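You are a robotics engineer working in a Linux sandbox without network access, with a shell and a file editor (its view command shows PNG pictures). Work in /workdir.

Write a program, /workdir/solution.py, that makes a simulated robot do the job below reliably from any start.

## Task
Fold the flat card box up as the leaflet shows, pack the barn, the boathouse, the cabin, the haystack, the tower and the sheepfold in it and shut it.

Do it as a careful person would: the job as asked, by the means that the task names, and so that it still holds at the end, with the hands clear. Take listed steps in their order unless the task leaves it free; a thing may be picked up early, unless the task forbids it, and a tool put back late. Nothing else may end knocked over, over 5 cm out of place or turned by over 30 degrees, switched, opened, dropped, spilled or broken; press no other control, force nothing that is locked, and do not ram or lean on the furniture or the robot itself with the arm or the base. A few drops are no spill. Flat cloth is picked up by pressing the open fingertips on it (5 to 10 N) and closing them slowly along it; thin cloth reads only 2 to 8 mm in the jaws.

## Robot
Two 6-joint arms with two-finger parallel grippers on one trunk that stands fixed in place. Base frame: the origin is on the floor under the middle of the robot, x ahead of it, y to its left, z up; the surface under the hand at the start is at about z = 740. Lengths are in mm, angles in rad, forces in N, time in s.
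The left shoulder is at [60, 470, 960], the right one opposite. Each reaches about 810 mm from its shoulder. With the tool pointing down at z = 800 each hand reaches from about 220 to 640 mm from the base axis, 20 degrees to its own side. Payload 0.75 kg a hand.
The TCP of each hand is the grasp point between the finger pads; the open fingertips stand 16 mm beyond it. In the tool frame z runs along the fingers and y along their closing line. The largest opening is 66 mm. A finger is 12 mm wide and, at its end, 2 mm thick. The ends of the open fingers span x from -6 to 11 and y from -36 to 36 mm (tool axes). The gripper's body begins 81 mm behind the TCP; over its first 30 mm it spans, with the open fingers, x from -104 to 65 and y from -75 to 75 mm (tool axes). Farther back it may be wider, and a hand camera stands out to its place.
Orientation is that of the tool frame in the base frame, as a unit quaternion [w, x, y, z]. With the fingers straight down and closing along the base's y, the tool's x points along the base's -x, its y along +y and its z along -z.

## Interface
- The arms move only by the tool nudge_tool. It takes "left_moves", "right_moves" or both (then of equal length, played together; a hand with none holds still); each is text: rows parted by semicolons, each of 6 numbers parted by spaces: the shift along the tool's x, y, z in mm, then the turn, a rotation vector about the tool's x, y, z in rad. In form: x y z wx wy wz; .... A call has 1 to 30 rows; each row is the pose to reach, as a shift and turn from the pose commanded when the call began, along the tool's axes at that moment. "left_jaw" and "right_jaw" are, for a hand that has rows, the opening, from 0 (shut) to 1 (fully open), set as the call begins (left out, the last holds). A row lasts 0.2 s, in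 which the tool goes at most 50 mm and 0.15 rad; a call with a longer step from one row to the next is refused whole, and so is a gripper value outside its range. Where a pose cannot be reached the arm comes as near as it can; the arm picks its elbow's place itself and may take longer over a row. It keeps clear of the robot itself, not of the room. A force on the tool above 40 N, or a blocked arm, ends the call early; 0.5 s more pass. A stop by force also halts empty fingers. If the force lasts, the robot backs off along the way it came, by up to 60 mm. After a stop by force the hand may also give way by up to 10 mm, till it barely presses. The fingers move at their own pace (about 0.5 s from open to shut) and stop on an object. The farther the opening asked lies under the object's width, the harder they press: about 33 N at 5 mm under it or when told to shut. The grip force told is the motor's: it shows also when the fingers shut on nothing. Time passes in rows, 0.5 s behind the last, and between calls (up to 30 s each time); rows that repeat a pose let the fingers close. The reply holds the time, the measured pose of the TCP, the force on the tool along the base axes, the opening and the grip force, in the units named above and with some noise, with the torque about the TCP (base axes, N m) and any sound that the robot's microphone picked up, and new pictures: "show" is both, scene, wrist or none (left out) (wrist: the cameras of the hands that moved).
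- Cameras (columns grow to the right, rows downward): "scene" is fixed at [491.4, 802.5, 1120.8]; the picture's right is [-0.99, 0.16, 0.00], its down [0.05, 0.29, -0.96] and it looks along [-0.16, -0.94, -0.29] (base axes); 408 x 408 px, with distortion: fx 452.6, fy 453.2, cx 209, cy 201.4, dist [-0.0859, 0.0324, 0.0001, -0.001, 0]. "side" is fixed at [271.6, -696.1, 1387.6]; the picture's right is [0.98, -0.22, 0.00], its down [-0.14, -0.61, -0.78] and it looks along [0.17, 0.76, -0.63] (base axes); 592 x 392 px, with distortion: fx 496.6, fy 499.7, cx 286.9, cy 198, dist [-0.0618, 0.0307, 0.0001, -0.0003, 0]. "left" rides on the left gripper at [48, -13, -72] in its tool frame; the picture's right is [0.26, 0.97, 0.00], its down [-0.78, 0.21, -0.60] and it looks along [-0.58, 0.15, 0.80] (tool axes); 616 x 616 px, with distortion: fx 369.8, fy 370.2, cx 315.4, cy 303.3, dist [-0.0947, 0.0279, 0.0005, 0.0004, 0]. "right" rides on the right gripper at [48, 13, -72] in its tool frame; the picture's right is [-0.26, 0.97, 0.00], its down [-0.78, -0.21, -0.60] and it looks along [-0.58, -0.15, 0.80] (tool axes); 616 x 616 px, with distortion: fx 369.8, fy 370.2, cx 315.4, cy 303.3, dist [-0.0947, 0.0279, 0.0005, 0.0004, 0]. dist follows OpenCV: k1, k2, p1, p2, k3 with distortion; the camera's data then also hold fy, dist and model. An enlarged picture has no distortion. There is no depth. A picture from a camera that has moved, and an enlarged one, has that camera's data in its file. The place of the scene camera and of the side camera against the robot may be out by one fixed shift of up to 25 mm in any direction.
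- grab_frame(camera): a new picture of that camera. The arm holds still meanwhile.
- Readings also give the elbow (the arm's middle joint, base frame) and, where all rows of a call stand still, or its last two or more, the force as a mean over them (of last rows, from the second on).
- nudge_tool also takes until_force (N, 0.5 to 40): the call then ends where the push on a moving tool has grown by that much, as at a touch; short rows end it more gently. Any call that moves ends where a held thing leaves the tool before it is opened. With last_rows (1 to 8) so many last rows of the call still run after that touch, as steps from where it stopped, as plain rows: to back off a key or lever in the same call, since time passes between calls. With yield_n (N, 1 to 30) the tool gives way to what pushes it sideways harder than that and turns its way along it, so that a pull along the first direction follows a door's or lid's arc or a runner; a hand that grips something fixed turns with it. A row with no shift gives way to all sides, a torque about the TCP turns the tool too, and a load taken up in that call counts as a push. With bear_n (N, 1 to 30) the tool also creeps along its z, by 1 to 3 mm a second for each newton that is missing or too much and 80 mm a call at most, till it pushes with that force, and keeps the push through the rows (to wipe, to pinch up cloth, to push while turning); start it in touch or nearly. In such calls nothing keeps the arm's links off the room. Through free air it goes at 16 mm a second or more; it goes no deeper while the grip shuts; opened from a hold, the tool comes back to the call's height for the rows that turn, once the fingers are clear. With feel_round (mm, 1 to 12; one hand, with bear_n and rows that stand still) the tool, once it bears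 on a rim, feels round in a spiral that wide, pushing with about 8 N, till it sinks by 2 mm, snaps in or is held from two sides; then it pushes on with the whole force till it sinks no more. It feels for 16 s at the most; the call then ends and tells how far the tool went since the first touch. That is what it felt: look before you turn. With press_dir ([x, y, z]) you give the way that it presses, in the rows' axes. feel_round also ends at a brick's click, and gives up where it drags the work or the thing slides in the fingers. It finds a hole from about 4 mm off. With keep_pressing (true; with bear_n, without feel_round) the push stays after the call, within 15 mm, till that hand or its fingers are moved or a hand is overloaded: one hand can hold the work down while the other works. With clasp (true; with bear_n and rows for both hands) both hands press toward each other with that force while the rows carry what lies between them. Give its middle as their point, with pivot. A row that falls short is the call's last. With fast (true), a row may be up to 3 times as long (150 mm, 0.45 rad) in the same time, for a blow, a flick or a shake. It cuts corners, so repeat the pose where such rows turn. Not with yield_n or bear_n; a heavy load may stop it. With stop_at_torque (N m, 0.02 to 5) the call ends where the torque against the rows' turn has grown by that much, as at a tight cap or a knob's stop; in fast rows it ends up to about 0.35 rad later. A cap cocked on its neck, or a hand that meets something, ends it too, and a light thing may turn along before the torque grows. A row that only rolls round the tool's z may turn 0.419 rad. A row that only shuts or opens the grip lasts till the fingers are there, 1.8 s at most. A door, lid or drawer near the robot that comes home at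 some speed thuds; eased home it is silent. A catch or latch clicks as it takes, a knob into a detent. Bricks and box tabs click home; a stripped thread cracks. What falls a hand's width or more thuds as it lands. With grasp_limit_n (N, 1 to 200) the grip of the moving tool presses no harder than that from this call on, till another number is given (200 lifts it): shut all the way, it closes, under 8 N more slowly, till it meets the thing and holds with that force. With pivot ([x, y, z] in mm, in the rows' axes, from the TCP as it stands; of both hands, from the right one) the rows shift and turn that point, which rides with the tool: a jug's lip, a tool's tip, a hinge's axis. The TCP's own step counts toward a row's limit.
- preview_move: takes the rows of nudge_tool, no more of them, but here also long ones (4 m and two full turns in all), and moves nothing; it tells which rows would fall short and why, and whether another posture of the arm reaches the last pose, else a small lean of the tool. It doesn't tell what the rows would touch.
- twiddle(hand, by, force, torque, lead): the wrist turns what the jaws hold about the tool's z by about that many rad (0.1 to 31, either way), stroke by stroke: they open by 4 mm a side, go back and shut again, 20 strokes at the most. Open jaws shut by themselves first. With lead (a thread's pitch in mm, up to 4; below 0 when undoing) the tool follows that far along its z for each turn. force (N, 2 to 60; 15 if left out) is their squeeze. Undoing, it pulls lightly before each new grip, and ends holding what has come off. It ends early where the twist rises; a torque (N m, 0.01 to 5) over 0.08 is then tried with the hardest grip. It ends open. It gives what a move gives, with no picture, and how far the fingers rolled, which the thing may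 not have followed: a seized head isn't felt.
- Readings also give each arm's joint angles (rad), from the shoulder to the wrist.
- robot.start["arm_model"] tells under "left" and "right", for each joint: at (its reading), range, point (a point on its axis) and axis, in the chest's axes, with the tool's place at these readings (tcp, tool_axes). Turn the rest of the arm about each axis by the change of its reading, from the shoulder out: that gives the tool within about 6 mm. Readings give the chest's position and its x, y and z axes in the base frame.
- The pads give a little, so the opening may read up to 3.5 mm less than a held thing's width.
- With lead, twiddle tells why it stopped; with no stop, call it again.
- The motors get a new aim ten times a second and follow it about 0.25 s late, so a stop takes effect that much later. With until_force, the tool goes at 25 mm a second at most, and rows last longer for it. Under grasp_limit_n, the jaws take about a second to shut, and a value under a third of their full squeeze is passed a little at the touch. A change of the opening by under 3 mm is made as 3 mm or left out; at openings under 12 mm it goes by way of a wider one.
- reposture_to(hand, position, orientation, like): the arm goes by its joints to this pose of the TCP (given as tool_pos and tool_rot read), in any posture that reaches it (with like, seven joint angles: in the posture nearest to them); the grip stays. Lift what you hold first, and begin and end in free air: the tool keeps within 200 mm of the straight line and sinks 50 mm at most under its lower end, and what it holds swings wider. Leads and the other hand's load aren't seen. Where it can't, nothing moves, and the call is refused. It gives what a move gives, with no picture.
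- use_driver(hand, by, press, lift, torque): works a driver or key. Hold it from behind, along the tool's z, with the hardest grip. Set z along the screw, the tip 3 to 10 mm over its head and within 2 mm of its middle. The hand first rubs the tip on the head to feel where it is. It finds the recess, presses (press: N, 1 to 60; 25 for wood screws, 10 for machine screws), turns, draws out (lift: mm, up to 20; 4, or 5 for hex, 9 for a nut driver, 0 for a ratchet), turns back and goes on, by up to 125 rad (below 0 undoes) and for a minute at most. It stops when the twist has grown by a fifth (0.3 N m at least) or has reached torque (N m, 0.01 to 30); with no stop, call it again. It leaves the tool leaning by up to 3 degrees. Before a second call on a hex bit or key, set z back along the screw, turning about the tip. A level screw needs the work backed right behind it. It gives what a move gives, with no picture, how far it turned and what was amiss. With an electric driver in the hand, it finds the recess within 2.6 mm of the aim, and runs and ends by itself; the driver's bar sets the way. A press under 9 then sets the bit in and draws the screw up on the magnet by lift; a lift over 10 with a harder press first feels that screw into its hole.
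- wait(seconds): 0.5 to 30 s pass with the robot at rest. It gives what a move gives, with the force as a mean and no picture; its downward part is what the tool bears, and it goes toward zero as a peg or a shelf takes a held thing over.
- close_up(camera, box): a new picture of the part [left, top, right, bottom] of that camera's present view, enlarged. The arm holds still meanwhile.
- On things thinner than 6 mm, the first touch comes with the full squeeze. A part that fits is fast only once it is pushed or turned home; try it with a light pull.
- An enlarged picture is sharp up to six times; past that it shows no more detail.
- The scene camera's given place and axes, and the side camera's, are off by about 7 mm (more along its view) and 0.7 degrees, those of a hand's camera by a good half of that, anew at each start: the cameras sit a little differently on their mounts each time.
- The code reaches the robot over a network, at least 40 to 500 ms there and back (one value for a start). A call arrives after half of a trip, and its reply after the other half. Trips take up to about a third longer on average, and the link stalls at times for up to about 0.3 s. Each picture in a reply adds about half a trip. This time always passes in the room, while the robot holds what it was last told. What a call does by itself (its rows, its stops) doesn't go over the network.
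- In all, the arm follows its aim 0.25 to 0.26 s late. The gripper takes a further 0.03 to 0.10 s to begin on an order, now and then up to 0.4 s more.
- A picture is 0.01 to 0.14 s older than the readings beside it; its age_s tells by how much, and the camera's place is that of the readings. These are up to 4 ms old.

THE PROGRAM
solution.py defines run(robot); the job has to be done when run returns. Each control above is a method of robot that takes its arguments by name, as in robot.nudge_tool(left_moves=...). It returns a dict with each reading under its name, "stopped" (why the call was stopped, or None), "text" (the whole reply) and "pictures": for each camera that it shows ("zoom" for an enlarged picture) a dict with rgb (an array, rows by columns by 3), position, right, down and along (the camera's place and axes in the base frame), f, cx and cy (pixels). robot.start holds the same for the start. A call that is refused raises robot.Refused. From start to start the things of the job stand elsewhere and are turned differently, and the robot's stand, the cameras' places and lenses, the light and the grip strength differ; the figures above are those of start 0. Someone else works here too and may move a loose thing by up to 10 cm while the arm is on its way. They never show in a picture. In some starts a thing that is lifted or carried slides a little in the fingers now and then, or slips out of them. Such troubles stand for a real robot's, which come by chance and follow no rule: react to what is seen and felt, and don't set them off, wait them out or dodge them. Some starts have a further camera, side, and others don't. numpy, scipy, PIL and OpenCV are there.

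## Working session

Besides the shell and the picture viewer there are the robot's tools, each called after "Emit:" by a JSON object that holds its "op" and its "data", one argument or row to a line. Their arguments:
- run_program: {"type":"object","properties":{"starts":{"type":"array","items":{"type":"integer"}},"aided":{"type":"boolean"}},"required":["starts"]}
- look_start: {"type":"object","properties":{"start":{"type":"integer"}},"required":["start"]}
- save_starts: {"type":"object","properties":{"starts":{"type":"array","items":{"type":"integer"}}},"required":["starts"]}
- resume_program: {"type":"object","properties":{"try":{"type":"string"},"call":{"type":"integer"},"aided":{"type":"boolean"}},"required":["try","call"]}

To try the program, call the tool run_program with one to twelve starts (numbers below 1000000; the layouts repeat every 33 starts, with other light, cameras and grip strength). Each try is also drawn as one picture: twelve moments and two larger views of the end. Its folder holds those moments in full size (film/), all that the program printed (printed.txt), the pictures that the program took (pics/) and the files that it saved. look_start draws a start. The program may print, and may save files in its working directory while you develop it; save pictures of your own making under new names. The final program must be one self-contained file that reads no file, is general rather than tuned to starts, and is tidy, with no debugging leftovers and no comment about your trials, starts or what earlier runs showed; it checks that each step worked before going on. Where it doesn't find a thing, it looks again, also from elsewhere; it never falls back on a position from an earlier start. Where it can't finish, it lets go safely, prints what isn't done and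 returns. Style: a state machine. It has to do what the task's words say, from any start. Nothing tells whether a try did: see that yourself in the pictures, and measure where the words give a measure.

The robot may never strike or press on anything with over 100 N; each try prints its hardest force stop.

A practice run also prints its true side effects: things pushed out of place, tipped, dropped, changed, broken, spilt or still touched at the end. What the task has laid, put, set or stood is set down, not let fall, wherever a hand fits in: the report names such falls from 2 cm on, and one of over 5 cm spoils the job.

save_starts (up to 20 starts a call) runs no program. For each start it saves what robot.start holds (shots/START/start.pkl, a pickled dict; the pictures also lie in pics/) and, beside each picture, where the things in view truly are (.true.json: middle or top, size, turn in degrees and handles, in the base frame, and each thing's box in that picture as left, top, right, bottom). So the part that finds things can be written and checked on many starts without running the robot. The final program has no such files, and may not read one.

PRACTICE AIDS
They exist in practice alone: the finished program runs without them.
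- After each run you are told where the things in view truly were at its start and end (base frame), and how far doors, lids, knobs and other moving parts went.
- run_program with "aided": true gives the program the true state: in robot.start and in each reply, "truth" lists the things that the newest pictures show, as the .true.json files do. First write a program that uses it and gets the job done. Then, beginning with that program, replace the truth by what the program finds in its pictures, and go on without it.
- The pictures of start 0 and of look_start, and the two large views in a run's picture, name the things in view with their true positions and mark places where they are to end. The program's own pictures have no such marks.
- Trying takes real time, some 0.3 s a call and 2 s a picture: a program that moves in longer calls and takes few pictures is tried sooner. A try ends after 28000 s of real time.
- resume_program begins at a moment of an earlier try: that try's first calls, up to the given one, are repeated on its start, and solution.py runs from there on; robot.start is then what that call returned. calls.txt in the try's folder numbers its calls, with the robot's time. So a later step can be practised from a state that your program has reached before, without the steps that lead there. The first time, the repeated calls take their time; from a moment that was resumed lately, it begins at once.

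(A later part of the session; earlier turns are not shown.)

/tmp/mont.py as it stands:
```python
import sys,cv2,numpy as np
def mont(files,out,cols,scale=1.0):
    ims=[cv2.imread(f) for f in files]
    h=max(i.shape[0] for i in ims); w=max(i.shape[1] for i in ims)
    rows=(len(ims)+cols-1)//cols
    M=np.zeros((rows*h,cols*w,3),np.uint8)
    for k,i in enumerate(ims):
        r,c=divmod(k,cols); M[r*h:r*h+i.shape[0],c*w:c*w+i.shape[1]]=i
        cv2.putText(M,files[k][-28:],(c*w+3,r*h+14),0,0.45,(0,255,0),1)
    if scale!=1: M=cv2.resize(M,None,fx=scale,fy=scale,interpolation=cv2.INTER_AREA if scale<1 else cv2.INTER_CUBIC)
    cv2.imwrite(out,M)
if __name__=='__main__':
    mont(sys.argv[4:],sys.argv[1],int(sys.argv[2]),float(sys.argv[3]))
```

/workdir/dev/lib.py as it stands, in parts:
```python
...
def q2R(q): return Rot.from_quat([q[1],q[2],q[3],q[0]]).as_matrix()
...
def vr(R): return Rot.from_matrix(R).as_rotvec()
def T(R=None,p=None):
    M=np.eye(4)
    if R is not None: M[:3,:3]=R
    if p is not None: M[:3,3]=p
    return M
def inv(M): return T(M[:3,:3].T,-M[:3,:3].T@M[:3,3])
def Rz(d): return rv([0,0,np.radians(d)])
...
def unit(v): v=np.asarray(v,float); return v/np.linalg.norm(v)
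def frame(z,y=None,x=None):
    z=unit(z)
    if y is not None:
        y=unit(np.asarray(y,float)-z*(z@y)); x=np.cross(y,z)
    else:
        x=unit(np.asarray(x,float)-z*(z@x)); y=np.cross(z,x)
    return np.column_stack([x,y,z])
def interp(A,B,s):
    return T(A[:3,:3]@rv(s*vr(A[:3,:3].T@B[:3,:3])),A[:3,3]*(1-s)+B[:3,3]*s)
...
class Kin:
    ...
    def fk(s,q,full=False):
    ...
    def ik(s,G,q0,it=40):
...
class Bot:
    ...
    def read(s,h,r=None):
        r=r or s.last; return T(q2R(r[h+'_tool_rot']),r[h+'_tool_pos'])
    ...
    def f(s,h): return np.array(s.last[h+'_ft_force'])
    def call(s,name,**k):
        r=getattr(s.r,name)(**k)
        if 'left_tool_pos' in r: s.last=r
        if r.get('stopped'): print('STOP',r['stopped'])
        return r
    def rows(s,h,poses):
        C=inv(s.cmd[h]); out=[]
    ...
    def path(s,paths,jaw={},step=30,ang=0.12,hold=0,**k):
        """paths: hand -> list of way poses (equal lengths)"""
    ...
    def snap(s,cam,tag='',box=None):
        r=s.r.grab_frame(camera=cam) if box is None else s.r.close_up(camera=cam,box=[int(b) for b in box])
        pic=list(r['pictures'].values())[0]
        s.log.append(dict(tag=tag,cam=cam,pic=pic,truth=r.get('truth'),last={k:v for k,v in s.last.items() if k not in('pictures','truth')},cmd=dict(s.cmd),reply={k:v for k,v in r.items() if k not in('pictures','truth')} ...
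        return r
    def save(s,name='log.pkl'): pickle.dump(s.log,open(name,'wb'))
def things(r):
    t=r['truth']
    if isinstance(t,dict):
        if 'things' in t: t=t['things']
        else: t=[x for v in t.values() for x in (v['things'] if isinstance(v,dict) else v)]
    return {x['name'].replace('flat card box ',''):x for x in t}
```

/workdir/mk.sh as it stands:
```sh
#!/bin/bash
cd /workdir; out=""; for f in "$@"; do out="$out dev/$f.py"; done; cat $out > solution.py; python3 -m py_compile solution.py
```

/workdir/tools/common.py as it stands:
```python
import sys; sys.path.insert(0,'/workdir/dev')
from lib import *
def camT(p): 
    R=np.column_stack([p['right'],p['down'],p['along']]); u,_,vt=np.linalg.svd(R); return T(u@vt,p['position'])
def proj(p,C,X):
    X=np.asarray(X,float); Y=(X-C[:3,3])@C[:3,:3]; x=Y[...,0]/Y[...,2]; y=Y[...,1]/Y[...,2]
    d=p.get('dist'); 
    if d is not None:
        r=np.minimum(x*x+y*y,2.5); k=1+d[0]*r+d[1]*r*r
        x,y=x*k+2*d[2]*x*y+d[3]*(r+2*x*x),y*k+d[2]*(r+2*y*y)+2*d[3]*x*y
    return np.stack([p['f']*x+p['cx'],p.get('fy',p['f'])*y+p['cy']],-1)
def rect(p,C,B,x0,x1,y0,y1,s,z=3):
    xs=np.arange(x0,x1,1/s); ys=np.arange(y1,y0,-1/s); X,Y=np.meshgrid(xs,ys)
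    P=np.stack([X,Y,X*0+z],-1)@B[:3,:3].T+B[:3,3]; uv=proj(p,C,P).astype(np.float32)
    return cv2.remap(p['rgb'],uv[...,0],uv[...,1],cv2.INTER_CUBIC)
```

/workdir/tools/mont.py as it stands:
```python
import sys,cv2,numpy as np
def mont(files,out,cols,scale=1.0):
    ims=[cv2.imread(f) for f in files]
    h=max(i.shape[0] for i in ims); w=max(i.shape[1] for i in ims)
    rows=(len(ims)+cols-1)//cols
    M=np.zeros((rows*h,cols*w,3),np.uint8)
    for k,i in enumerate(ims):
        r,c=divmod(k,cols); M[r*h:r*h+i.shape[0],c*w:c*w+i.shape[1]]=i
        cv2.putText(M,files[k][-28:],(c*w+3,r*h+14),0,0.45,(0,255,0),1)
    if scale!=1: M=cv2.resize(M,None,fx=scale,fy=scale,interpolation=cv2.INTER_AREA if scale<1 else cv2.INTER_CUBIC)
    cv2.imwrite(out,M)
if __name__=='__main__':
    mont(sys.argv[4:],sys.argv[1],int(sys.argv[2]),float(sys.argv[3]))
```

View /workdir/v/a.png

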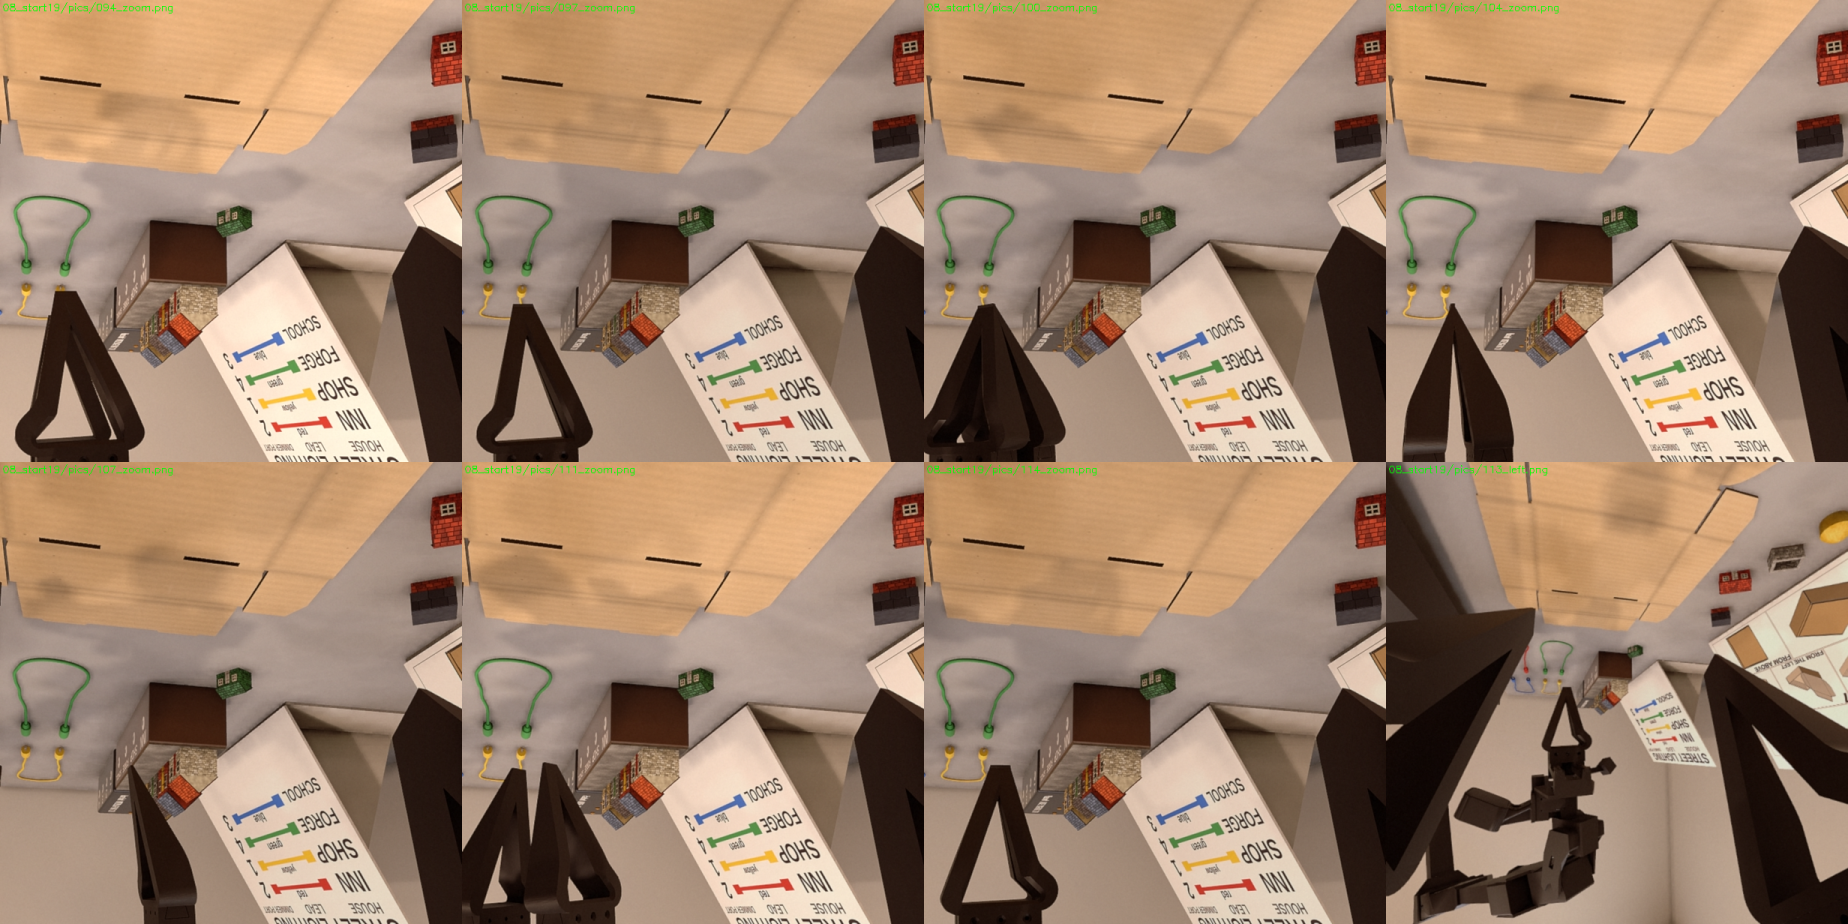

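```bash
cd /workdir; cat > /tmp/g.py <<'E'
import sys; sys.path.insert(0,'/workdir/tools')
from common import *
L=pickle.load(open('runs/008_start19/log.pkl','rb')); st=pickle.load(open('shots/19/start.pkl','rb'))
DQ={'left':np.radians([-1.36,-1.28,1.44,3.97,-1.19,-0.6]),'right':np.radians([-2.25,-0.25,0.3,4.73,0.91,-2.84])}
K={h:Kin(st['arm_model'][h],np.array(st['chest position'])) for h in DQ}
def corr(l,h):
    q=np.array(l['last'][h+'_joint angles'])[J]; return K[h].fk(q+DQ[h])@inv(K[h].fk(q))
ims=[]
for i,pl,sc in((3,'x',4),(7,'y',4),(2,'x',2),(6,'y',2)):
    l=L[i]; C=corr(l,'left')@camT(l['pic']); A=corr(l,'right')@T(q2R(l['last']['right_tool_rot']),l['last']['right_tool_pos'])
    F=A@T(np.array([[1,0,0],[0,0,1],[0,-1,0.]]) if pl=='x' else np.array([[0,0,-1],[1,0,0],[0,-1,0.]]))
    w=50 if sc==4 else 130; y0,y1=(-30,120) if sc==4 else(-30,270)
    im=rect(l['pic'],C,F,-w,w,y0,y1,sc,0); im=(255*(im/255.)**0.5).astype(np.uint8).copy(); g=10 if sc==4 else 20
    for x in range(-w+(w%g),w,g):
        for y in range(-20,y1,g): cv2.circle(im,(sc*(x+w),sc*(y1-y)),3 if x==0 and y==0 else 1,(0,255,0) if x%100 and y%100 else(0,0,255),-1)
    ims.append(im)
cv2.imwrite('v/a.png',np.hstack(ims)[...,::-1])
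E
python3 /tmp/g.py
```

```text
(no output)
```

View /workdir/v/a.png

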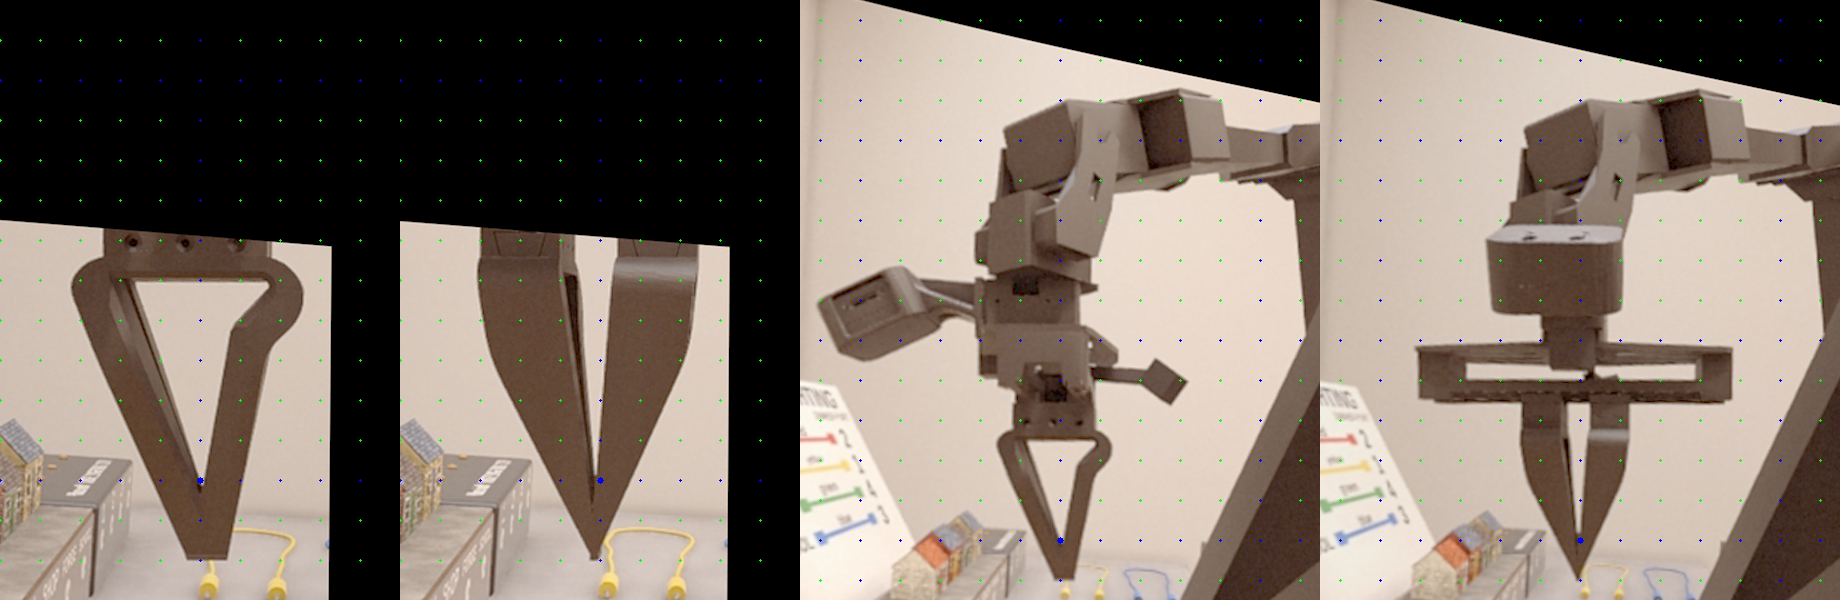

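```bash
cd /workdir
cat > dev/lib2.py <<'E'
CAL={19:dict(left=[-1.36,-1.28,1.44,3.97,-1.19,-0.6],right=[-2.25,-0.25,0.3,4.73,0.91,-2.84],box=(369,-51,1.7))}
KP=np.array([60,80,110,10,35,10.])
class Rig(Bot):
    def __init__(s,robot,start=19):
        if 'arm_model' not in robot.start: robot.start['arm_model']=ARM_MODEL
        Bot.__init__(s,robot); c=CAL[start]
        s.dq={h:np.radians(c[h]) for h in('left','right')}; s.B=T(Rz(c['box'][2]),[c['box'][0],c['box'][1],740])
        s.sg={h:np.zeros(6) for h in s.dq}; s.qd={h:s.qt(h) for h in s.dq}; s.Fd={h:np.zeros(3) for h in s.dq}; s.rec=[]; s.ang={}
        s.w={h:s.last[h+'_gripper_width'] for h in s.dq}
    def qt(s,h): return s.kin[h].ik(s.read(h),s.q(h))[0]+s.dq[h]
    def pose(s,h): return inv(s.B)@s.kin[h].fk(s.qt(h))
    def tip(s,h,side=0):
        return (s.pose(h)@np.array([2,side*s.last[h+'_gripper_width']/2,17,1]))[:3]
    def at(s,R,p,side=0,w=0):
        return T(R,np.asarray(p,float)-R@np.array([2,side*w/2,17]))
    def lag(s,h,q):
        A,_,pt=s.kin[h].fk(q,True); r=np.linalg.norm((0.5*(A[:3,3]+pt[3])-pt[1])[:2]); up=np.clip(1.25+(r-430)/130*0.75,1,2.2)
        g=s.sg[h]; f=np.array([.15,(up+.75)/2,.42,.15,.3,.15]); b=np.array([0,-(up-.75)/2,0,0,0,0])
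        return np.radians(b+f*g)
    def plan(s,h,poses,forces):
        K=s.kin[h]; out=[]
        for P,F in zip(poses,forces):
            q,e=K.ik(s.B@P,s.qd[h])
            if e>1.5: print('UNREACH',h,P[:3,3],round(e,1))
            s.sg[h]=np.clip(s.sg[h]+(q-s.qd[h])/np.radians(0.08),-1,1); s.qd[h]=q
            Jm=K.fk(q,True)[1]; d=Jm[:3].T@(s.B[:3,:3]@F)/1000/KP
            out.append(K.fk(q-s.dq[h]+s.lag(h,q)+d))
        return out
    def mv(s,ways,jaw={},step=20,ang=0.1,hold=0,**k):
        """ways: hand -> list of pose or (pose,force), box frame"""
        hs=list(ways); seq={h:[] for h in hs}; fs={h:[] for h in hs}; cur={h:inv(s.B)@s.kin[h].fk(s.qd[h]) for h in hs}
        for i in range(len(ways[hs[0]])):
            tg={h:ways[h][i] if isinstance(ways[h][i],tuple) else(ways[h][i],np.zeros(3)) for h in hs}
            n=max(max(np.linalg.norm(tg[h][0][:3,3]-cur[h][:3,3])/step,np.linalg.norm(vr(cur[h][:3,:3].T@tg[h][0][:3,:3]))/ang,np.linalg.norm(tg[h][1]-s.Fd[h])/2) for h in hs)
            n=max(1,int(np.ceil(n)))
            for h in hs:
                F=np.array(tg[h][1],float)
                seq[h]+=[interp(cur[h],tg[h][0],(j+1)/n) for j in range(n)]; fs[h]+=[s.Fd[h]+(F-s.Fd[h])*(j+1)/n for j in range(n)]
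                cur[h]=tg[h][0]; s.Fd[h]=F
        r=s.path({h:s.plan(h,seq[h],fs[h]) for h in hs},jaw={h:j/66 for h,j in jaw.items()},step=48,ang=0.145,hold=hold,**k)
        s.rec.append((dict(s.cmd),dict(s.qd),{k:v for k,v in s.last.items() if k not in('pictures','truth')}))
        return r
    def m(s,h,*ways,jaw=None,**k): return s.mv({h:list(ways)},jaw={} if jaw is None else{h:jaw},**k)
    def look(s,*cams,tag=''):
        o={}
        for c in cams:
            r=s.snap(c,tag) if isinstance(c,str) else s.snap(c[0],tag,c[1]); th=things(r)
            o.update({n:t['now'] for n,t in th.items() if 'now' in t})
            if 'flat card box' in th: s.tb=th['flat card box']
        s.ang.update(o); ab=lambda n:''.join(w[0] for w in n.split()).upper() if ' ' in n else n
        print(tag,' '.join('%s=%.0f'%(ab(n),a) for n,a in sorted(o.items()) if abs(a)>0.6),'| box',s.tb['centre'],s.tb['yaw'],s.tb['tilt'],'| L',s.tip('left'),s.f('left'),'R',s.tip('right'),s.f('right'))
    def zoom(s,cam,p,half=110):
        pic=s.r.start['pictures'][cam]; X=s.B@np.r_[p,1]; v=X[:3]-pic['position']; z=v@pic['along']
        u=pic['cx']+pic['f']*(v@pic['right'])/z; w=pic['cy']+pic['f']*(v@pic['down'])/z; d=half*pic['f']/z; H,W=pic['rgb'].shape[:2]
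        return (cam,[max(0,u-d),max(0,w-d*H/W),min(W,u+d),min(H,w+d*H/W)])
    def done(s): s.save(); pickle.dump(s.rec,open('rec.pkl','wb'))
def lean(dx,dy): return unit([np.tan(np.radians(dx)),np.tan(np.radians(dy)),-1])
E
cat > dev/e3.py <<'E'
def run(robot):
    b=Rig(robot)
    RL=frame(lean(10,-30),x=[-1,0.3,0]); RR=frame(lean(-8,15),y=[1,0,0])
    print(RR[:,0])
    b.mv({'left':[b.at(RL,[0,50,120]),b.at(RL,[0,50,10])],'right':[b.at(RR,[140,-50,120],1,66),b.at(RR,[140,-50,15],1,66)]},jaw={'left':0,'right':66})
    print(b.tip('left'),b.tip('right',1))
    b.mv({'left':[(b.at(RL,[0,50,3]),[0,0,-8])],'right':[(b.at(RR,[140,-50,0],1,66),[0,0,-2])]},step=4)
    Z=b.zoom('side',[90,-30,20],130)
    b.look(Z,tag='down'); print(b.tip('right',1))
    b.m('right',(b.at(RR,[131,-50,0],1,66),[-1,0,-1]),(b.at(RR,[130,-50,0],1,66),[-3,0,-0.5]),step=3)
    b.look(Z,tag='edge'); print(b.tip('right',1))
    for a0,a1 in((0,15),(15,30),(30,60),(60,90)):
        w=[]
        for a in np.radians(np.linspace(a0,a1,6)[1:]):
            u=np.array([np.cos(a),0,np.sin(a)]); w.append((b.at(RR,np.array([81.5,-50,0])+48*u,1,66),-3*u))
        b.m('right',*w,step=3); b.look(Z,tag='a%d'%a1); print(b.tip('right',1))
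    b.m('right',b.at(RR,[100,-50,90],1,66)); b.look(Z,tag='rel')
    b.call('wait',seconds=10); b.look(Z,tag='10s')
    b.done()
E
./mk.sh lib lib2 e3
```

```text
(no output)
```

Emit:
{"op": "run_program", "data": {
  "starts": [19],
  "aided": true
}}

```text
start 19: the program ran to its end; ended at 35 s after 17 calls; force stops 1, the hardest at 42 N; side effects: post box is still touched; picture: runs/009_start19/film.png
truly, at the start (base frame, mm): flat card box middle [369.0, -51.0, 741.0], turned 2.0 degrees; barn middle [539.0, -30.0, 752.0], turned 32.0 degrees; flat card box inside top [369.0, -49.0, 743.0], turned 2.0 degrees; boathouse middle [575.0, 189.0, 752.0], turned -65.0 degrees; cabin middle [493.0, -312.0, 751.0], turned 58.0 degrees; haystack middle [578.0, 82.0, 752.0], turned -3.0 degrees; tower middle [577.0, -117.0, 751.0], turned 35.0 degrees; sheepfold middle [568.0, 28.0, 748.0], turned -149.0 degrees; flat card box wall top middle [373.0, -180.0, 741.0], turned to -0.0 degrees (shut 90.0, open 0.0); flat card box front wall middle [372.0, -152.0, 741.0], turned to -0.0 degrees (shut 90.0, open 0.0); flat card box inner wall middle [373.0, -208.0, 741.0], turned to 0.0 degrees (shut 90.0, open 0.0); flat card box right front ear middle [478.0, -150.0, 741.0], turned to -0.0 degrees (shut 90.0, open 0.0); flat card box left front ear middle [266.0, -156.0, 741.0], turned to -0.0 degrees (shut 90.0, open 0.0); flat card box lid middle [363.0, 146.0, 741.0], turned to 0.0 degrees (shut 90.0, open 0.0); flat card box left lid wing middle [267.0, 147.0, 741.0], turned to 0.0 degrees (shut 90.0, open 0.0); flat card box back wall middle [366.0, 50.0, 741.0], turned to -0.0 degrees (shut 90.0, open 0.0)
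truly, at the end (base frame, mm): flat card box middle [353.0, -51.0, 741.0], turned -2.0 degrees; barn middle [539.0, -30.0, 752.0], turned 32.0 degrees; flat card box inside top [353.0, -49.0, 743.0], turned -2.0 degrees; boathouse middle [575.0, 189.0, 752.0], turned -65.0 degrees; cabin middle [493.0, -312.0, 751.0], turned 58.0 degrees; haystack middle [578.0, 82.0, 752.0], turned -3.0 degrees; tower middle [577.0, -117.0, 751.0], turned 35.0 degrees; sheepfold middle [568.0, 28.0, 748.0], turned -149.0 degrees; flat card box back wall middle [356.0, 50.0, 741.0], turned to -0.0 degrees (shut 90.0, open 0.0); flat card box right back ear middle [462.0, 46.0, 742.0], turned to 0.0 degrees (shut 90.0, open 0.0); flat card box right side middle [459.0, -54.0, 741.0], turned to -0.0 degrees (shut 90.0, open 0.0); flat card box right front ear middle [456.0, -157.0, 742.0], turned to 0.0 degrees (shut 90.0, open 0.0); flat card box left back ear middle [250.0, 53.0, 742.0], turned to 0.0 degrees (shut 90.0, open 0.0); flat card box left side middle [247.0, -48.0, 742.0], turned to 0.0 degrees (shut 90.0, open 0.0); flat card box lid middle [359.0, 146.0, 741.0], turned to 0.0 degrees (shut 90.0, open 0.0); flat card box front wall middle [350.0, -152.0, 741.0], turned to -0.0 degrees (shut 90.0, open 0.0)
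truly, parts that move: flat card box wall top turns from 90 (shut) to 0 (open) degrees: -0 at the start, -0 to -0 on the way, 0 at the end; flat card box front wall turns from 90 (shut) to 0 (open) degrees: -0 at the start, -0 to -0 on the way, -0 at the end; flat card box inner wall turns from 90 (shut) to 0 (open) degrees: 0 at the start, 0 to 0 on the way, 0 at the end; flat card box right front ear turns from 90 (shut) to 0 (open) degrees: -0 at the start, -0 to -0 on the way, 0 at the end; flat card box left front ear turns from 90 (shut) to 0 (open) degrees: -0 at the start, -0 to -0 on the way, -0 at the end; flat card box lid turns from 90 (shut) to 0 (open) degrees: 0 at the start, 0 to 0 on the way, 0 at the end; flat card box left lid wing turns from 90 (shut) to 0 (open) degrees: 0 at the start, 0 to 0 on the way, 0 at the end; flat card box back wall turns from 90 (shut) to 0 (open) degrees: -0 at the start, -0 to -0 on the way, -0 at the end
[0.  1.  0.3]
[-0.3 50.   9.1] [141.3 -51.   15. ]
down  | box [369.0, -51.0, 741.0] 2.0 0 | L [ 0.5 49.1  6.5] [-3.1  7.9 28.3] R [106.1 -54.1   3.9] [-5.2 -4.6 12.8]
[138.3 -53.1  -0.6]
STOP stopped in row 5 (left hand): the force on the tool passed its limit at 42 N (the readings are from after the stop); the commanded pose is now the measured one
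edge  | box [369.0, -51.0, 741.0] 1.0 0 | L [ 0.5 46.3  8.8] [ 0.9 -1.1 -0.9] R [ 97.7 -52.2   4.3] [1.3 1.2 2.4]
[130.1 -51.1  -0.1]
a15  | box [353.0, -51.0, 742.0] -2.0 0 | L [ 1. 47.  8.] [-0.4 -0.5 -0.4] R [ 79.6 -46.3   7.7] [ 4.3  3.1 -2.2]
[112.1 -44.6   2.2]
a30  | box [353.0, -51.0, 742.0] -2.0 0 | L [ 0.9 47.3  7.8] [ 0.1 -0.4  0.4] R [ 76.  -48.9  17.3] [ 4.4  4.1 -2.1]
[108.4 -47.2  11.8]
a60  | box [353.0, -51.0, 742.0] -2.0 0 | L [ 0.7 47.8  7.7] [0.9 0.  0.5] R [ 62.7 -52.2  31.7] [ 4.9  4.2 -1.8]
[ 95.2 -50.8  26.3]
a90  | box [353.0, -51.0, 742.0] -2.0 0 | L [ 0.7 48.   7.5] [ 0.6 -0.4 -0.1] R [ 45.4 -56.2  39.2] [ 4.9  3.3 -1.6]
[ 78.  -54.9  34.5]
rel  | box [353.0, -51.0, 742.0] -2.0 0 | L [ 0.7 48.1  7.5] [-1.4  0.4 -0.4] R [ 66.4 -51.9  92.6] [-0.7 -0.3 -2. ]
10s  | box [353.0, -51.0, 741.0] -2.0 0 | L [ 0.7 48.2  7.5] [-0.6  0.3  1.1] R [ 69.2 -51.   98.4] [ 0.7  1.3 -2. ]
```

```bash
cd /workdir; cat > dev/e4.py <<'E'
def run(robot):
    b=Rig(robot); out=open('o.txt','w')
    def pr(tag,h):
        r=b.last; K=b.kin[h]; q=b.qt(h)-b.dq[h]; qc,_=K.ik(b.cmd[h],q); Jm=K.fk(q,True)[1]
        tau=Jm[:3].T@b.f(h)/1000+Jm[3:].T@np.array(r[h+'_torque'])
        print(tag,r['time'],b.tip(h),'c-r',b.cmd[h][:3,3]-b.read(h)[:3,3],'F',b.f(h),'dq',np.round(np.degrees(qc-q),2).tolist(),'tau',np.round(tau,2).tolist(),file=out)
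    for h,R,p in(('left',frame(lean(10,-30),x=[-1,0.3,0]),[0,50]),('right',frame(lean(0,0),x=[-1,0,0]),[0,-50]),('right',frame(lean(0,0),x=[-1,0,0]),[40,-200])):
        b.m(h,b.at(R,p+[100]),b.at(R,p+[14]),jaw=0); pr('above',h)
        for z in(8,5,2,-2,-6,-12,-18):
            b.m(h,b.at(R,p+[z]),step=3); pr('z%d'%z,h)
            if z in(-2,-12): b.call('wait',seconds=4); pr('  wait',h)
            if abs(b.f(h)[2])>25: break
        for z in(-6,0,4,8,12):
            b.m(h,b.at(R,p+[z]),step=3); pr('up%d'%z,h)
        b.m(h,b.at(R,p+[100])); b.m(h,b.at(R,[0,250 if h=='left' else -200,150]))
    b.done()
E
./mk.sh lib lib2 e4
```

```text
(no output)
```

Emit:
{"op": "run_program", "data": {
  "starts": [19],
  "aided": true
}}

```text
start 19: the program ran to its end; ended at 98 s after 50 calls; force stops 0; side effects: none; picture: runs/010_start19/film.png
truly, at the start (base frame, mm): flat card box middle [369.0, -51.0, 741.0], turned 2.0 degrees; barn middle [539.0, -30.0, 752.0], turned 32.0 degrees; flat card box inside top [369.0, -49.0, 743.0], turned 2.0 degrees; boathouse middle [575.0, 189.0, 752.0], turned -65.0 degrees; cabin middle [493.0, -312.0, 751.0], turned 58.0 degrees; haystack middle [578.0, 82.0, 752.0], turned -3.0 degrees; tower middle [577.0, -117.0, 751.0], turned 35.0 degrees; sheepfold middle [568.0, 28.0, 748.0], turned -149.0 degrees; flat card box wall top middle [373.0, -180.0, 741.0], turned to -0.0 degrees (shut 90.0, open 0.0); flat card box front wall middle [372.0, -152.0, 741.0], turned to -0.0 degrees (shut 90.0, open 0.0); flat card box inner wall middle [373.0, -208.0, 741.0], turned to 0.0 degrees (shut 90.0, open 0.0); flat card box right front ear middle [478.0, -150.0, 741.0], turned to -0.0 degrees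 (shut 90.0, open 0.0); flat card box left front ear middle [266.0, -156.0, 741.0], turned to -0.0 degrees (shut 90.0, open 0.0); flat card box lid middle [363.0, 146.0, 741.0], turned to 0.0 degrees (shut 90.0, open 0.0); flat card box left lid wing middle [267.0, 147.0, 741.0], turned to 0.0 degrees (shut 90.0, open 0.0); flat card box back wall middle [366.0, 50.0, 741.0], turned to -0.0 degrees (shut 90.0, open 0.0)
truly, at the end (base frame, mm): flat card box middle [371.0, -49.0, 742.0], turned 1.0 degrees; barn middle [539.0, -30.0, 752.0], turned 32.0 degrees; flat card box inside top [371.0, -48.0, 743.0], turned 1.0 degrees; boathouse middle [575.0, 189.0, 752.0], turned -65.0 degrees; cabin middle [493.0, -312.0, 751.0], turned 58.0 degrees; haystack middle [578.0, 82.0, 752.0], turned -3.0 degrees; tower middle [577.0, -117.0, 751.0], turned 35.0 degrees; sheepfold middle [568.0, 28.0, 748.0], turned -149.0 degrees; flat card box inner wall middle [374.0, -206.0, 742.0], turned to -0.0 degrees (shut 90.0, open 0.0); flat card box lid flap middle [365.0, 239.0, 742.0], turned to 0.0 degrees (shut 90.0, open 0.0); flat card box lid middle [367.0, 148.0, 741.0], turned to 0.0 degrees (shut 90.0, open 0.0); flat card box wall top middle [374.0, -178.0, 742.0], turned to -0.0 degrees (shut 90.0, open 0.0); flat card box front wall middle [373.0, -151.0, 742.0], turned to 0.0 degrees (shut 90.0, open 0.0); flat card box left lid wing middle [271.0, 149.0, 742.0], turned to 0.0 degrees (shut 90.0, open 0.0); flat card box right lid wing middle [462.0, 153.0, 742.0], turned to 0.0 degrees (shut 90.0, open 0.0); flat card box right front ear middle [479.0, -149.0, 742.0], turned to 0.0 degrees (shut 90.0, open 0.0)
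truly, parts that move: flat card box wall top turns from 90 (shut) to 0 (open) degrees: -0 at the start, -0 to -0 on the way, -0 at the end; flat card box front wall turns from 90 (shut) to 0 (open) degrees: -0 at the start, -0 to -0 on the way, 0 at the end; flat card box inner wall turns from 90 (shut) to 0 (open) degrees: 0 at the start, 0 to 0 on the way, -0 at the end; flat card box right front ear turns from 90 (shut) to 0 (open) degrees: -0 at the start, -0 to -0 on the way, 0 at the end; flat card box left front ear turns from 90 (shut) to 0 (open) degrees: -0 at the start, -0 to -0 on the way, 0 at the end; flat card box lid turns from 90 (shut) to 0 (open) degrees: 0 at the start, 0 to 0 on the way, 0 at the end; flat card box left lid wing turns from 90 (shut) to 0 (open) degrees: 0 at the start, 0 to 0 on the way, 0 at the end; flat card box back wall turns from 90 (shut) to 0 (open) degrees: -0 at the start, -0 to -0 on the way, -0 at the end
```

```bash
cd /workdir; cat $(ls -d runs/* | tail -1)/o.txt
```

```text
above 3.8 [-1.9 50.1 14.1] c-r [ 0.7 -0.5 -5.7] F [-1.   2.3  1.6] dq [0.02, 0.86, -0.34, 0.25, -0.51, -0.1] tau [-0.19, -0.3, 0.54, -0.06, 0.34, -0.0]
z8 5.2 [ 0.4 47.5  9.6] c-r [-0.7  1.  -6.1] F [-1.1  1.5  1.5] dq [0.03, 0.72, -0.15, -0.08, -0.12, 0.34] tau [0.12, -0.36, 0.34, -0.02, 0.31, -0.01]
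z5 6.5 [ 0.8 47.2  7.1] c-r [-1.1  1.3 -6.6] F [-1.5  1.1  1.5] dq [-0.01, 0.73, 0.02, 0.64, -0.27, -0.5] tau [0.41, -0.37, 0.32, 0.04, 0.35, 0.01]
z2 7.7 [ 1.  46.6  6.8] c-r [-1.4  1.9 -9.3] F [-1.9  4.4  5.4] dq [-0.03, 1.07, -0.09, 0.66, -0.24, -0.68] tau [-0.32, -1.93, 0.24, -0.04, 0.43, -0.02]
z-2 9.0 [ 2.  45.5  6.8] c-r [ -2.3   3.1 -13.3] F [-2.6  4.6  9.3] dq [-0.02, 1.48, -0.12, 0.6, -0.19, -0.77] tau [-0.08, -3.99, -0.74, 0.05, 0.25, -0.01]
  wait 13.8 [ 2.4 44.6  6.8] c-r [ -2.6   4.  -13.3] F [-2.9  3.8  8.7] dq [-0.05, 1.39, -0.01, 0.4, -0.04, -0.57] tau [0.29, -3.79, -0.77, 0.1, 0.26, 0.0]
z-6 15.0 [ 3.  43.8  6.6] c-r [ -3.3   4.8 -17.1] F [-4.6  7.1 13.4] dq [-0.08, 1.84, -0.1, 0.76, -0.01, -1.09] tau [0.18, -5.59, -0.75, 0.09, 0.56, -0.01]
z-12 16.5 [ 4.7 41.5  6.5] c-r [ -4.9   7.1 -22.9] F [-4.5  8.2 18.1] dq [-0.05, 2.38, -0.05, 0.39, 0.02, -0.77] tau [-0.21, -8.09, -1.92, 0.18, 0.27, 0.02]
  wait 21.4 [ 5.2 40.5  6.9] c-r [ -5.4   8.1 -23.3] F [-3.9  7.2 17.2] dq [-0.1, 2.31, 0.2, 0.87, 0.0, -1.27] tau [-0.21, -7.88, -2.15, 0.17, 0.09, 0.01]
z-18 22.8 [ 6.3 38.9  6.9] c-r [ -6.6   9.7 -29.3] F [-5.6  9.3 20.1] dq [-0.06, 2.95, 0.16, 0.73, -0.15, -1.07] tau [-0.06, -9.06, -2.12, 0.22, 0.25, 0.03]
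up-6 24.4 [ 3.3 42.8  7. ] c-r [-3.6  4.6 -1. ] F [ 2.7 -3.3  3.3] dq [0.0, -0.5, 0.95, -0.45, 0.4, 0.31] tau [-0.35, -2.86, -2.78, 0.18, -1.07, 0.02]
up0 25.9 [ 0.7 45.9  6.8] c-r [-1.2  1.7  5.1] F [ 2.9 -3.8  0.1] dq [0.03, -0.96, 0.7, -0.68, 0.19, 0.8] tau [-0.33, -1.15, -1.98, 0.18, -0.91, 0.07]
up4 27.1 [-0.4 47.3  6.9] c-r [-0.2  0.4  8.9] F [ 3.  -3.4 -0.9] dq [0.02, -1.32, 0.64, -0.62, 0.21, 0.77] tau [-0.47, -0.54, -1.56, 0.1, -0.82, 0.04]
up8 28.4 [-1.8 49.3  6.8] c-r [ 1.1 -1.4 12.8] F [ 2.1 -3.4 -2.7] dq [0.06, -1.64, 0.47, -0.89, 0.14, 1.19] tau [-0.04, 0.58, -0.8, 0.1, -0.53, 0.05]
up12 29.6 [-2.2 50.7  8.4] c-r [ 1.4 -2.7 15.1] F [ 2.6 -3.5 -2.4] dq [0.03, -1.81, 0.37, -0.26, 0.21, 0.18] tau [-0.19, 0.43, -0.95, 0.05, -0.56, 0.01]
above 37.9 [  1.9 -50.6  14.7] c-r [-5.3 -2.3 -8.9] F [0.4 1.7 2.1] dq [0.2, 0.71, 0.66, 0.34, -0.48, -0.35] tau [0.4, -1.23, -1.02, 0.05, -0.24, -0.03]
z8 39.1 [  1.3 -50.9   8. ] c-r [-4.6 -2.1 -8.2] F [1.  1.7 2.2] dq [0.17, 0.79, 0.34, 0.32, -0.14, -0.1] tau [0.12, -1.37, -1.19, 0.0, -0.31, 0.02]
z5 40.3 [  0.8 -50.9   4.4] c-r [-4.2 -2.1 -7.6] F [0.2 0.2 0.5] dq [0.16, 0.73, 0.33, 0.23, -0.14, -0.08] tau [-0.02, -0.23, -0.16, -0.01, 0.02, 0.0]
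z2 41.6 [  0.8 -50.8   2.3] c-r [-4.2 -2.2 -8.5] F [-0.4  0.   0.2] dq [0.14, 0.84, 0.33, 0.25, -0.25, -0.13] tau [0.16, 0.09, 0.19, 0.01, 0.19, -0.02]
z-2 42.8 [  0.9 -51.    1.3] c-r [ -4.2  -1.8 -11.3] F [-1.3 -2.  12. ] dq [0.16, 1.3, 0.07, 0.29, -0.33, -0.04] tau [-0.15, -5.14, -1.75, -0.05, 0.66, 0.01]
  wait 47.7 [  0.9 -50.9   1.3] c-r [ -4.2  -1.9 -11.3] F [-1.1 -2.6 12.2] dq [0.16, 1.28, 0.09, 0.29, -0.34, -0.05] tau [-0.38, -5.23, -1.72, -0.2, 0.68, -0.03]
z-6 48.9 [  1.  -51.    1.3] c-r [ -4.   -1.4 -14.9] F [-4.8 -6.8 14.1] dq [0.17, 1.76, -0.01, 0.29, -0.81, -0.04] tau [-0.3, -5.0, -0.02, -0.08, 1.81, -0.02]
z-12 50.3 [  2.5 -49.4   1.2] c-r [ -4.4  -1.6 -19.8] F [-6.6 -9.9 20.5] dq [0.19, 2.29, 0.07, 0.22, -1.42, 0.03] tau [-0.56, -7.29, -0.08, -0.21, 2.64, -0.07]
  wait 55.2 [  3.4 -48.    1.3] c-r [ -5.1  -3.  -19.9] F [-6.2 -8.2 20. ] dq [0.15, 2.24, 0.2, 0.28, -1.18, -0.05] tau [-0.17, -7.43, -0.63, -0.13, 2.26, -0.07]
z-18 56.6 [  6.1 -44.7   1.2] c-r [ -5.9  -4.4 -24.4] F [-7.5 -9.  25.2] dq [0.11, 2.74, 0.22, 0.3, -1.35, -0.11] tau [0.06, -9.67, -1.32, 0.01, 2.57, -0.06]
up-6 58.3 [  4.6 -46.1   1.5] c-r [-3.6 -2.   2.5] F [3.2 5.5 2.4] dq [0.19, -0.65, 0.7, 0.03, 0.42, 0.03] tau [0.51, -2.5, -3.03, 0.12, -1.33, 0.01]
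up0 59.8 [  0.7 -50.5   1.5] c-r [-0.8  1.6  8. ] F [ 1.7  2.2 -1.3] dq [0.11, -1.13, 0.37, 0.25, 0.18, -0.17] tau [0.06, -0.01, -0.83, 0.01, -0.63, -0.0]
up4 61.0 [ -0.7 -52.1   1.7] c-r [ 0.3  3.1 11.8] F [ 1.3  2.8 -2.7] dq [0.11, -1.6, 0.4, 0.25, 0.05, -0.14] tau [0.36, 0.6, -0.61, 0.15, -0.71, 0.03]
up8 62.4 [ -1.8 -53.1   2.7] c-r [ 1.4  4.1 15. ] F [ 1.5 -0.1 -2.1] dq [0.05, -1.93, 0.31, 0.39, 0.1, -0.27] tau [-0.58, 0.73, 0.06, -0.17, -0.27, -0.0]
up12 63.7 [ -2.  -53.1   7. ] c-r [ 1.8  4.5 15.1] F [ 1.6  1.2 -1.9] dq [0.04, -1.87, 0.18, 0.35, 0.08, -0.22] tau [-0.24, 0.46, -0.36, -0.07, -0.46, 0.02]
above 70.8 [  40.9 -200.4   13.6] c-r [-3.8 -3.4 -6.7] F [ 0.6 -0.2  1. ] dq [-0.09, 0.75, 0.33, 0.01, 0.03, -0.11] tau [-0.21, -0.52, -0.39, -0.06, -0.09, 0.0]
z8 72.1 [  40.1 -200.2    8.3] c-r [-3.1 -3.5 -7.3] F [0.9 0.3 1.6] dq [-0.08, 0.85, 0.3, -0.25, -0.16, 0.05] tau [-0.1, -0.77, -0.63, -0.05, -0.1, -0.0]
z5 73.3 [  39.3 -200.8    5. ] c-r [-2.5 -2.9 -7. ] F [ 0.4 -0.6  1.4] dq [-0.09, 0.85, 0.21, -0.17, -0.24, -0.05] tau [-0.33, -0.49, -0.19, -0.1, 0.11, 0.01]
z2 74.6 [  40.  -200.     1.9] c-r [-3.1 -3.7 -6.9] F [1.  0.  0.1] dq [-0.08, 0.83, 0.24, -0.31, -0.02, 0.04] tau [-0.25, -0.11, -0.27, -0.08, -0.06, 0.01]
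z-2 75.8 [  39.4 -200.9   -1.7] c-r [-2.4 -2.7 -7.2] F [0.4 0.  4.5] dq [-0.09, 0.97, 0.02, -0.12, -0.05, -0.15] tau [-0.09, -1.85, -0.95, -0.04, 0.04, -0.01]
  wait 80.7 [  39.5 -201.    -1.8] c-r [-2.5 -2.6 -7.1] F [-1.6 -0.4  8.8] dq [-0.07, 0.95, 0.03, -0.12, -0.04, -0.13] tau [0.26, -3.26, -1.02, 0.02, 0.41, -0.05]
z-6 81.9 [  39.6 -201.    -1.8] c-r [ -2.1  -2.2 -10.8] F [-5.9 -2.1 11.5] dq [-0.07, 1.49, -0.06, -0.12, -0.59, -0.12] tau [0.61, -3.45, 0.35, 0.17, 1.32, -0.03]
z-12 83.4 [  39.8 -201.    -2. ] c-r [ -1.   -1.1 -15.7] F [-15.   -9.9  25.3] dq [-0.05, 2.29, -0.31, -0.12, -1.38, -0.11] tau [-0.15, -6.73, 2.63, 0.05, 3.79, -0.0]
  wait 88.2 [  39.9 -201.    -2. ] c-r [ -1.2  -1.1 -15.7] F [-16.5 -11.2  27.3] dq [-0.05, 2.2, -0.12, -0.08, -1.64, -0.13] tau [-0.22, -7.14, 3.08, -0.03, 4.22, -0.07]
up-6 89.5 [  39.7 -200.8   -1.6] c-r [ 1.3 -0.   2. ] F [-2.4 -0.7  6.3] dq [-0.01, -0.35, 0.19, -0.33, -0.32, 0.11] tau [0.29, -2.06, -0.18, 0.07, 0.57, -0.01]
up0 90.9 [  39.5 -200.9   -1.5] c-r [ 0.8 -0.6  7.5] F [ 2.6  3.2 -1.8] dq [-0.01, -1.14, 0.26, -0.33, 0.51, 0.22] tau [0.59, -0.09, -1.33, 0.12, -0.84, -0.03]
up4 92.2 [  37.5 -201.7    0.1] c-r [2.6 0.2 9.8] F [ 2.2  1.7 -2.7] dq [-0.01, -1.43, 0.2, -0.46, 0.37, 0.34] tau [0.12, 0.47, -0.72, 0.03, -0.66, -0.0]
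up8 93.4 [  37.4 -201.8    3.7] c-r [ 2.8  0.4 10.4] F [ 2.4  2.4 -2.7] dq [-0.02, -1.42, 0.04, -0.4, 0.58, 0.19] tau [0.34, 0.35, -0.95, 0.05, -0.79, -0.02]
up12 94.7 [  36.4 -202.1    7.6] c-r [ 4.2  1.2 10.8] F [ 1.7  1.7 -2.8] dq [-0.01, -1.42, -0.08, -0.49, 0.36, 0.3] tau [0.28, 0.61, -0.5, 0.03, -0.58, -0.05]
```

```bash
cd /workdir
python3 - <<'E'
s=open('dev/lib2.py').read()
s=s.replace("KP=np.array([60,80,110,10,35,10.])","KP=np.array([100,270,230,25,130,15.])\nDZ={'left':-3.5,'right':1.5}")
s=s.replace("def pose(s,h): return inv(s.B)@s.kin[h].fk(s.qt(h))","def Bh(s,h): return T(None,[0,0,-DZ[h]])@s.B\n    def pose(s,h): return inv(s.Bh(h))@s.kin[h].fk(s.qt(h))")
s=s.replace("K.ik(s.B@P,","K.ik(s.Bh(h)@P,").replace("cur={h:inv(s.B)@","cur={h:inv(s.Bh(h))@")
s=s.replace("        s.rec.append((dict(s.cmd)","        if r.get('stopped'):\n            for h in s.dq: s.cmd[h]=s.read(h); s.qd[h]=s.qt(h); s.Fd[h]=np.zeros(3)\n        s.rec.append((dict(s.cmd)")
s=s.replace("        print(tag,' '.join","        pr(tag,' '.join")
s="OUT=open('o.txt','w')\ndef pr(*a): print(*a,file=OUT,flush=True)\n"+s.replace("print('UNREACH'","pr('UNREACH'")
open('dev/lib2.py','w').write(s)
s=open('dev/e3.py').read().replace('print(','pr(').replace("[0,0,-8]","[0,0,-10]")
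open('dev/e3.py','w').write(s)
E
cat > o.sh <<'E'
#!/bin/bash
cd /workdir; d=$(ls -d runs/* | tail -1); echo $d; cat $d/o.txt
python3 tools/mont.py v/a.png ${1:-4} ${2:-0.7} $(ls $d/pics/*.png | grep -v /000_ | tail -${3:-12})
E
chmod +x o.sh; ./mk.sh lib lib2 e3
```

```text
(no output)
```

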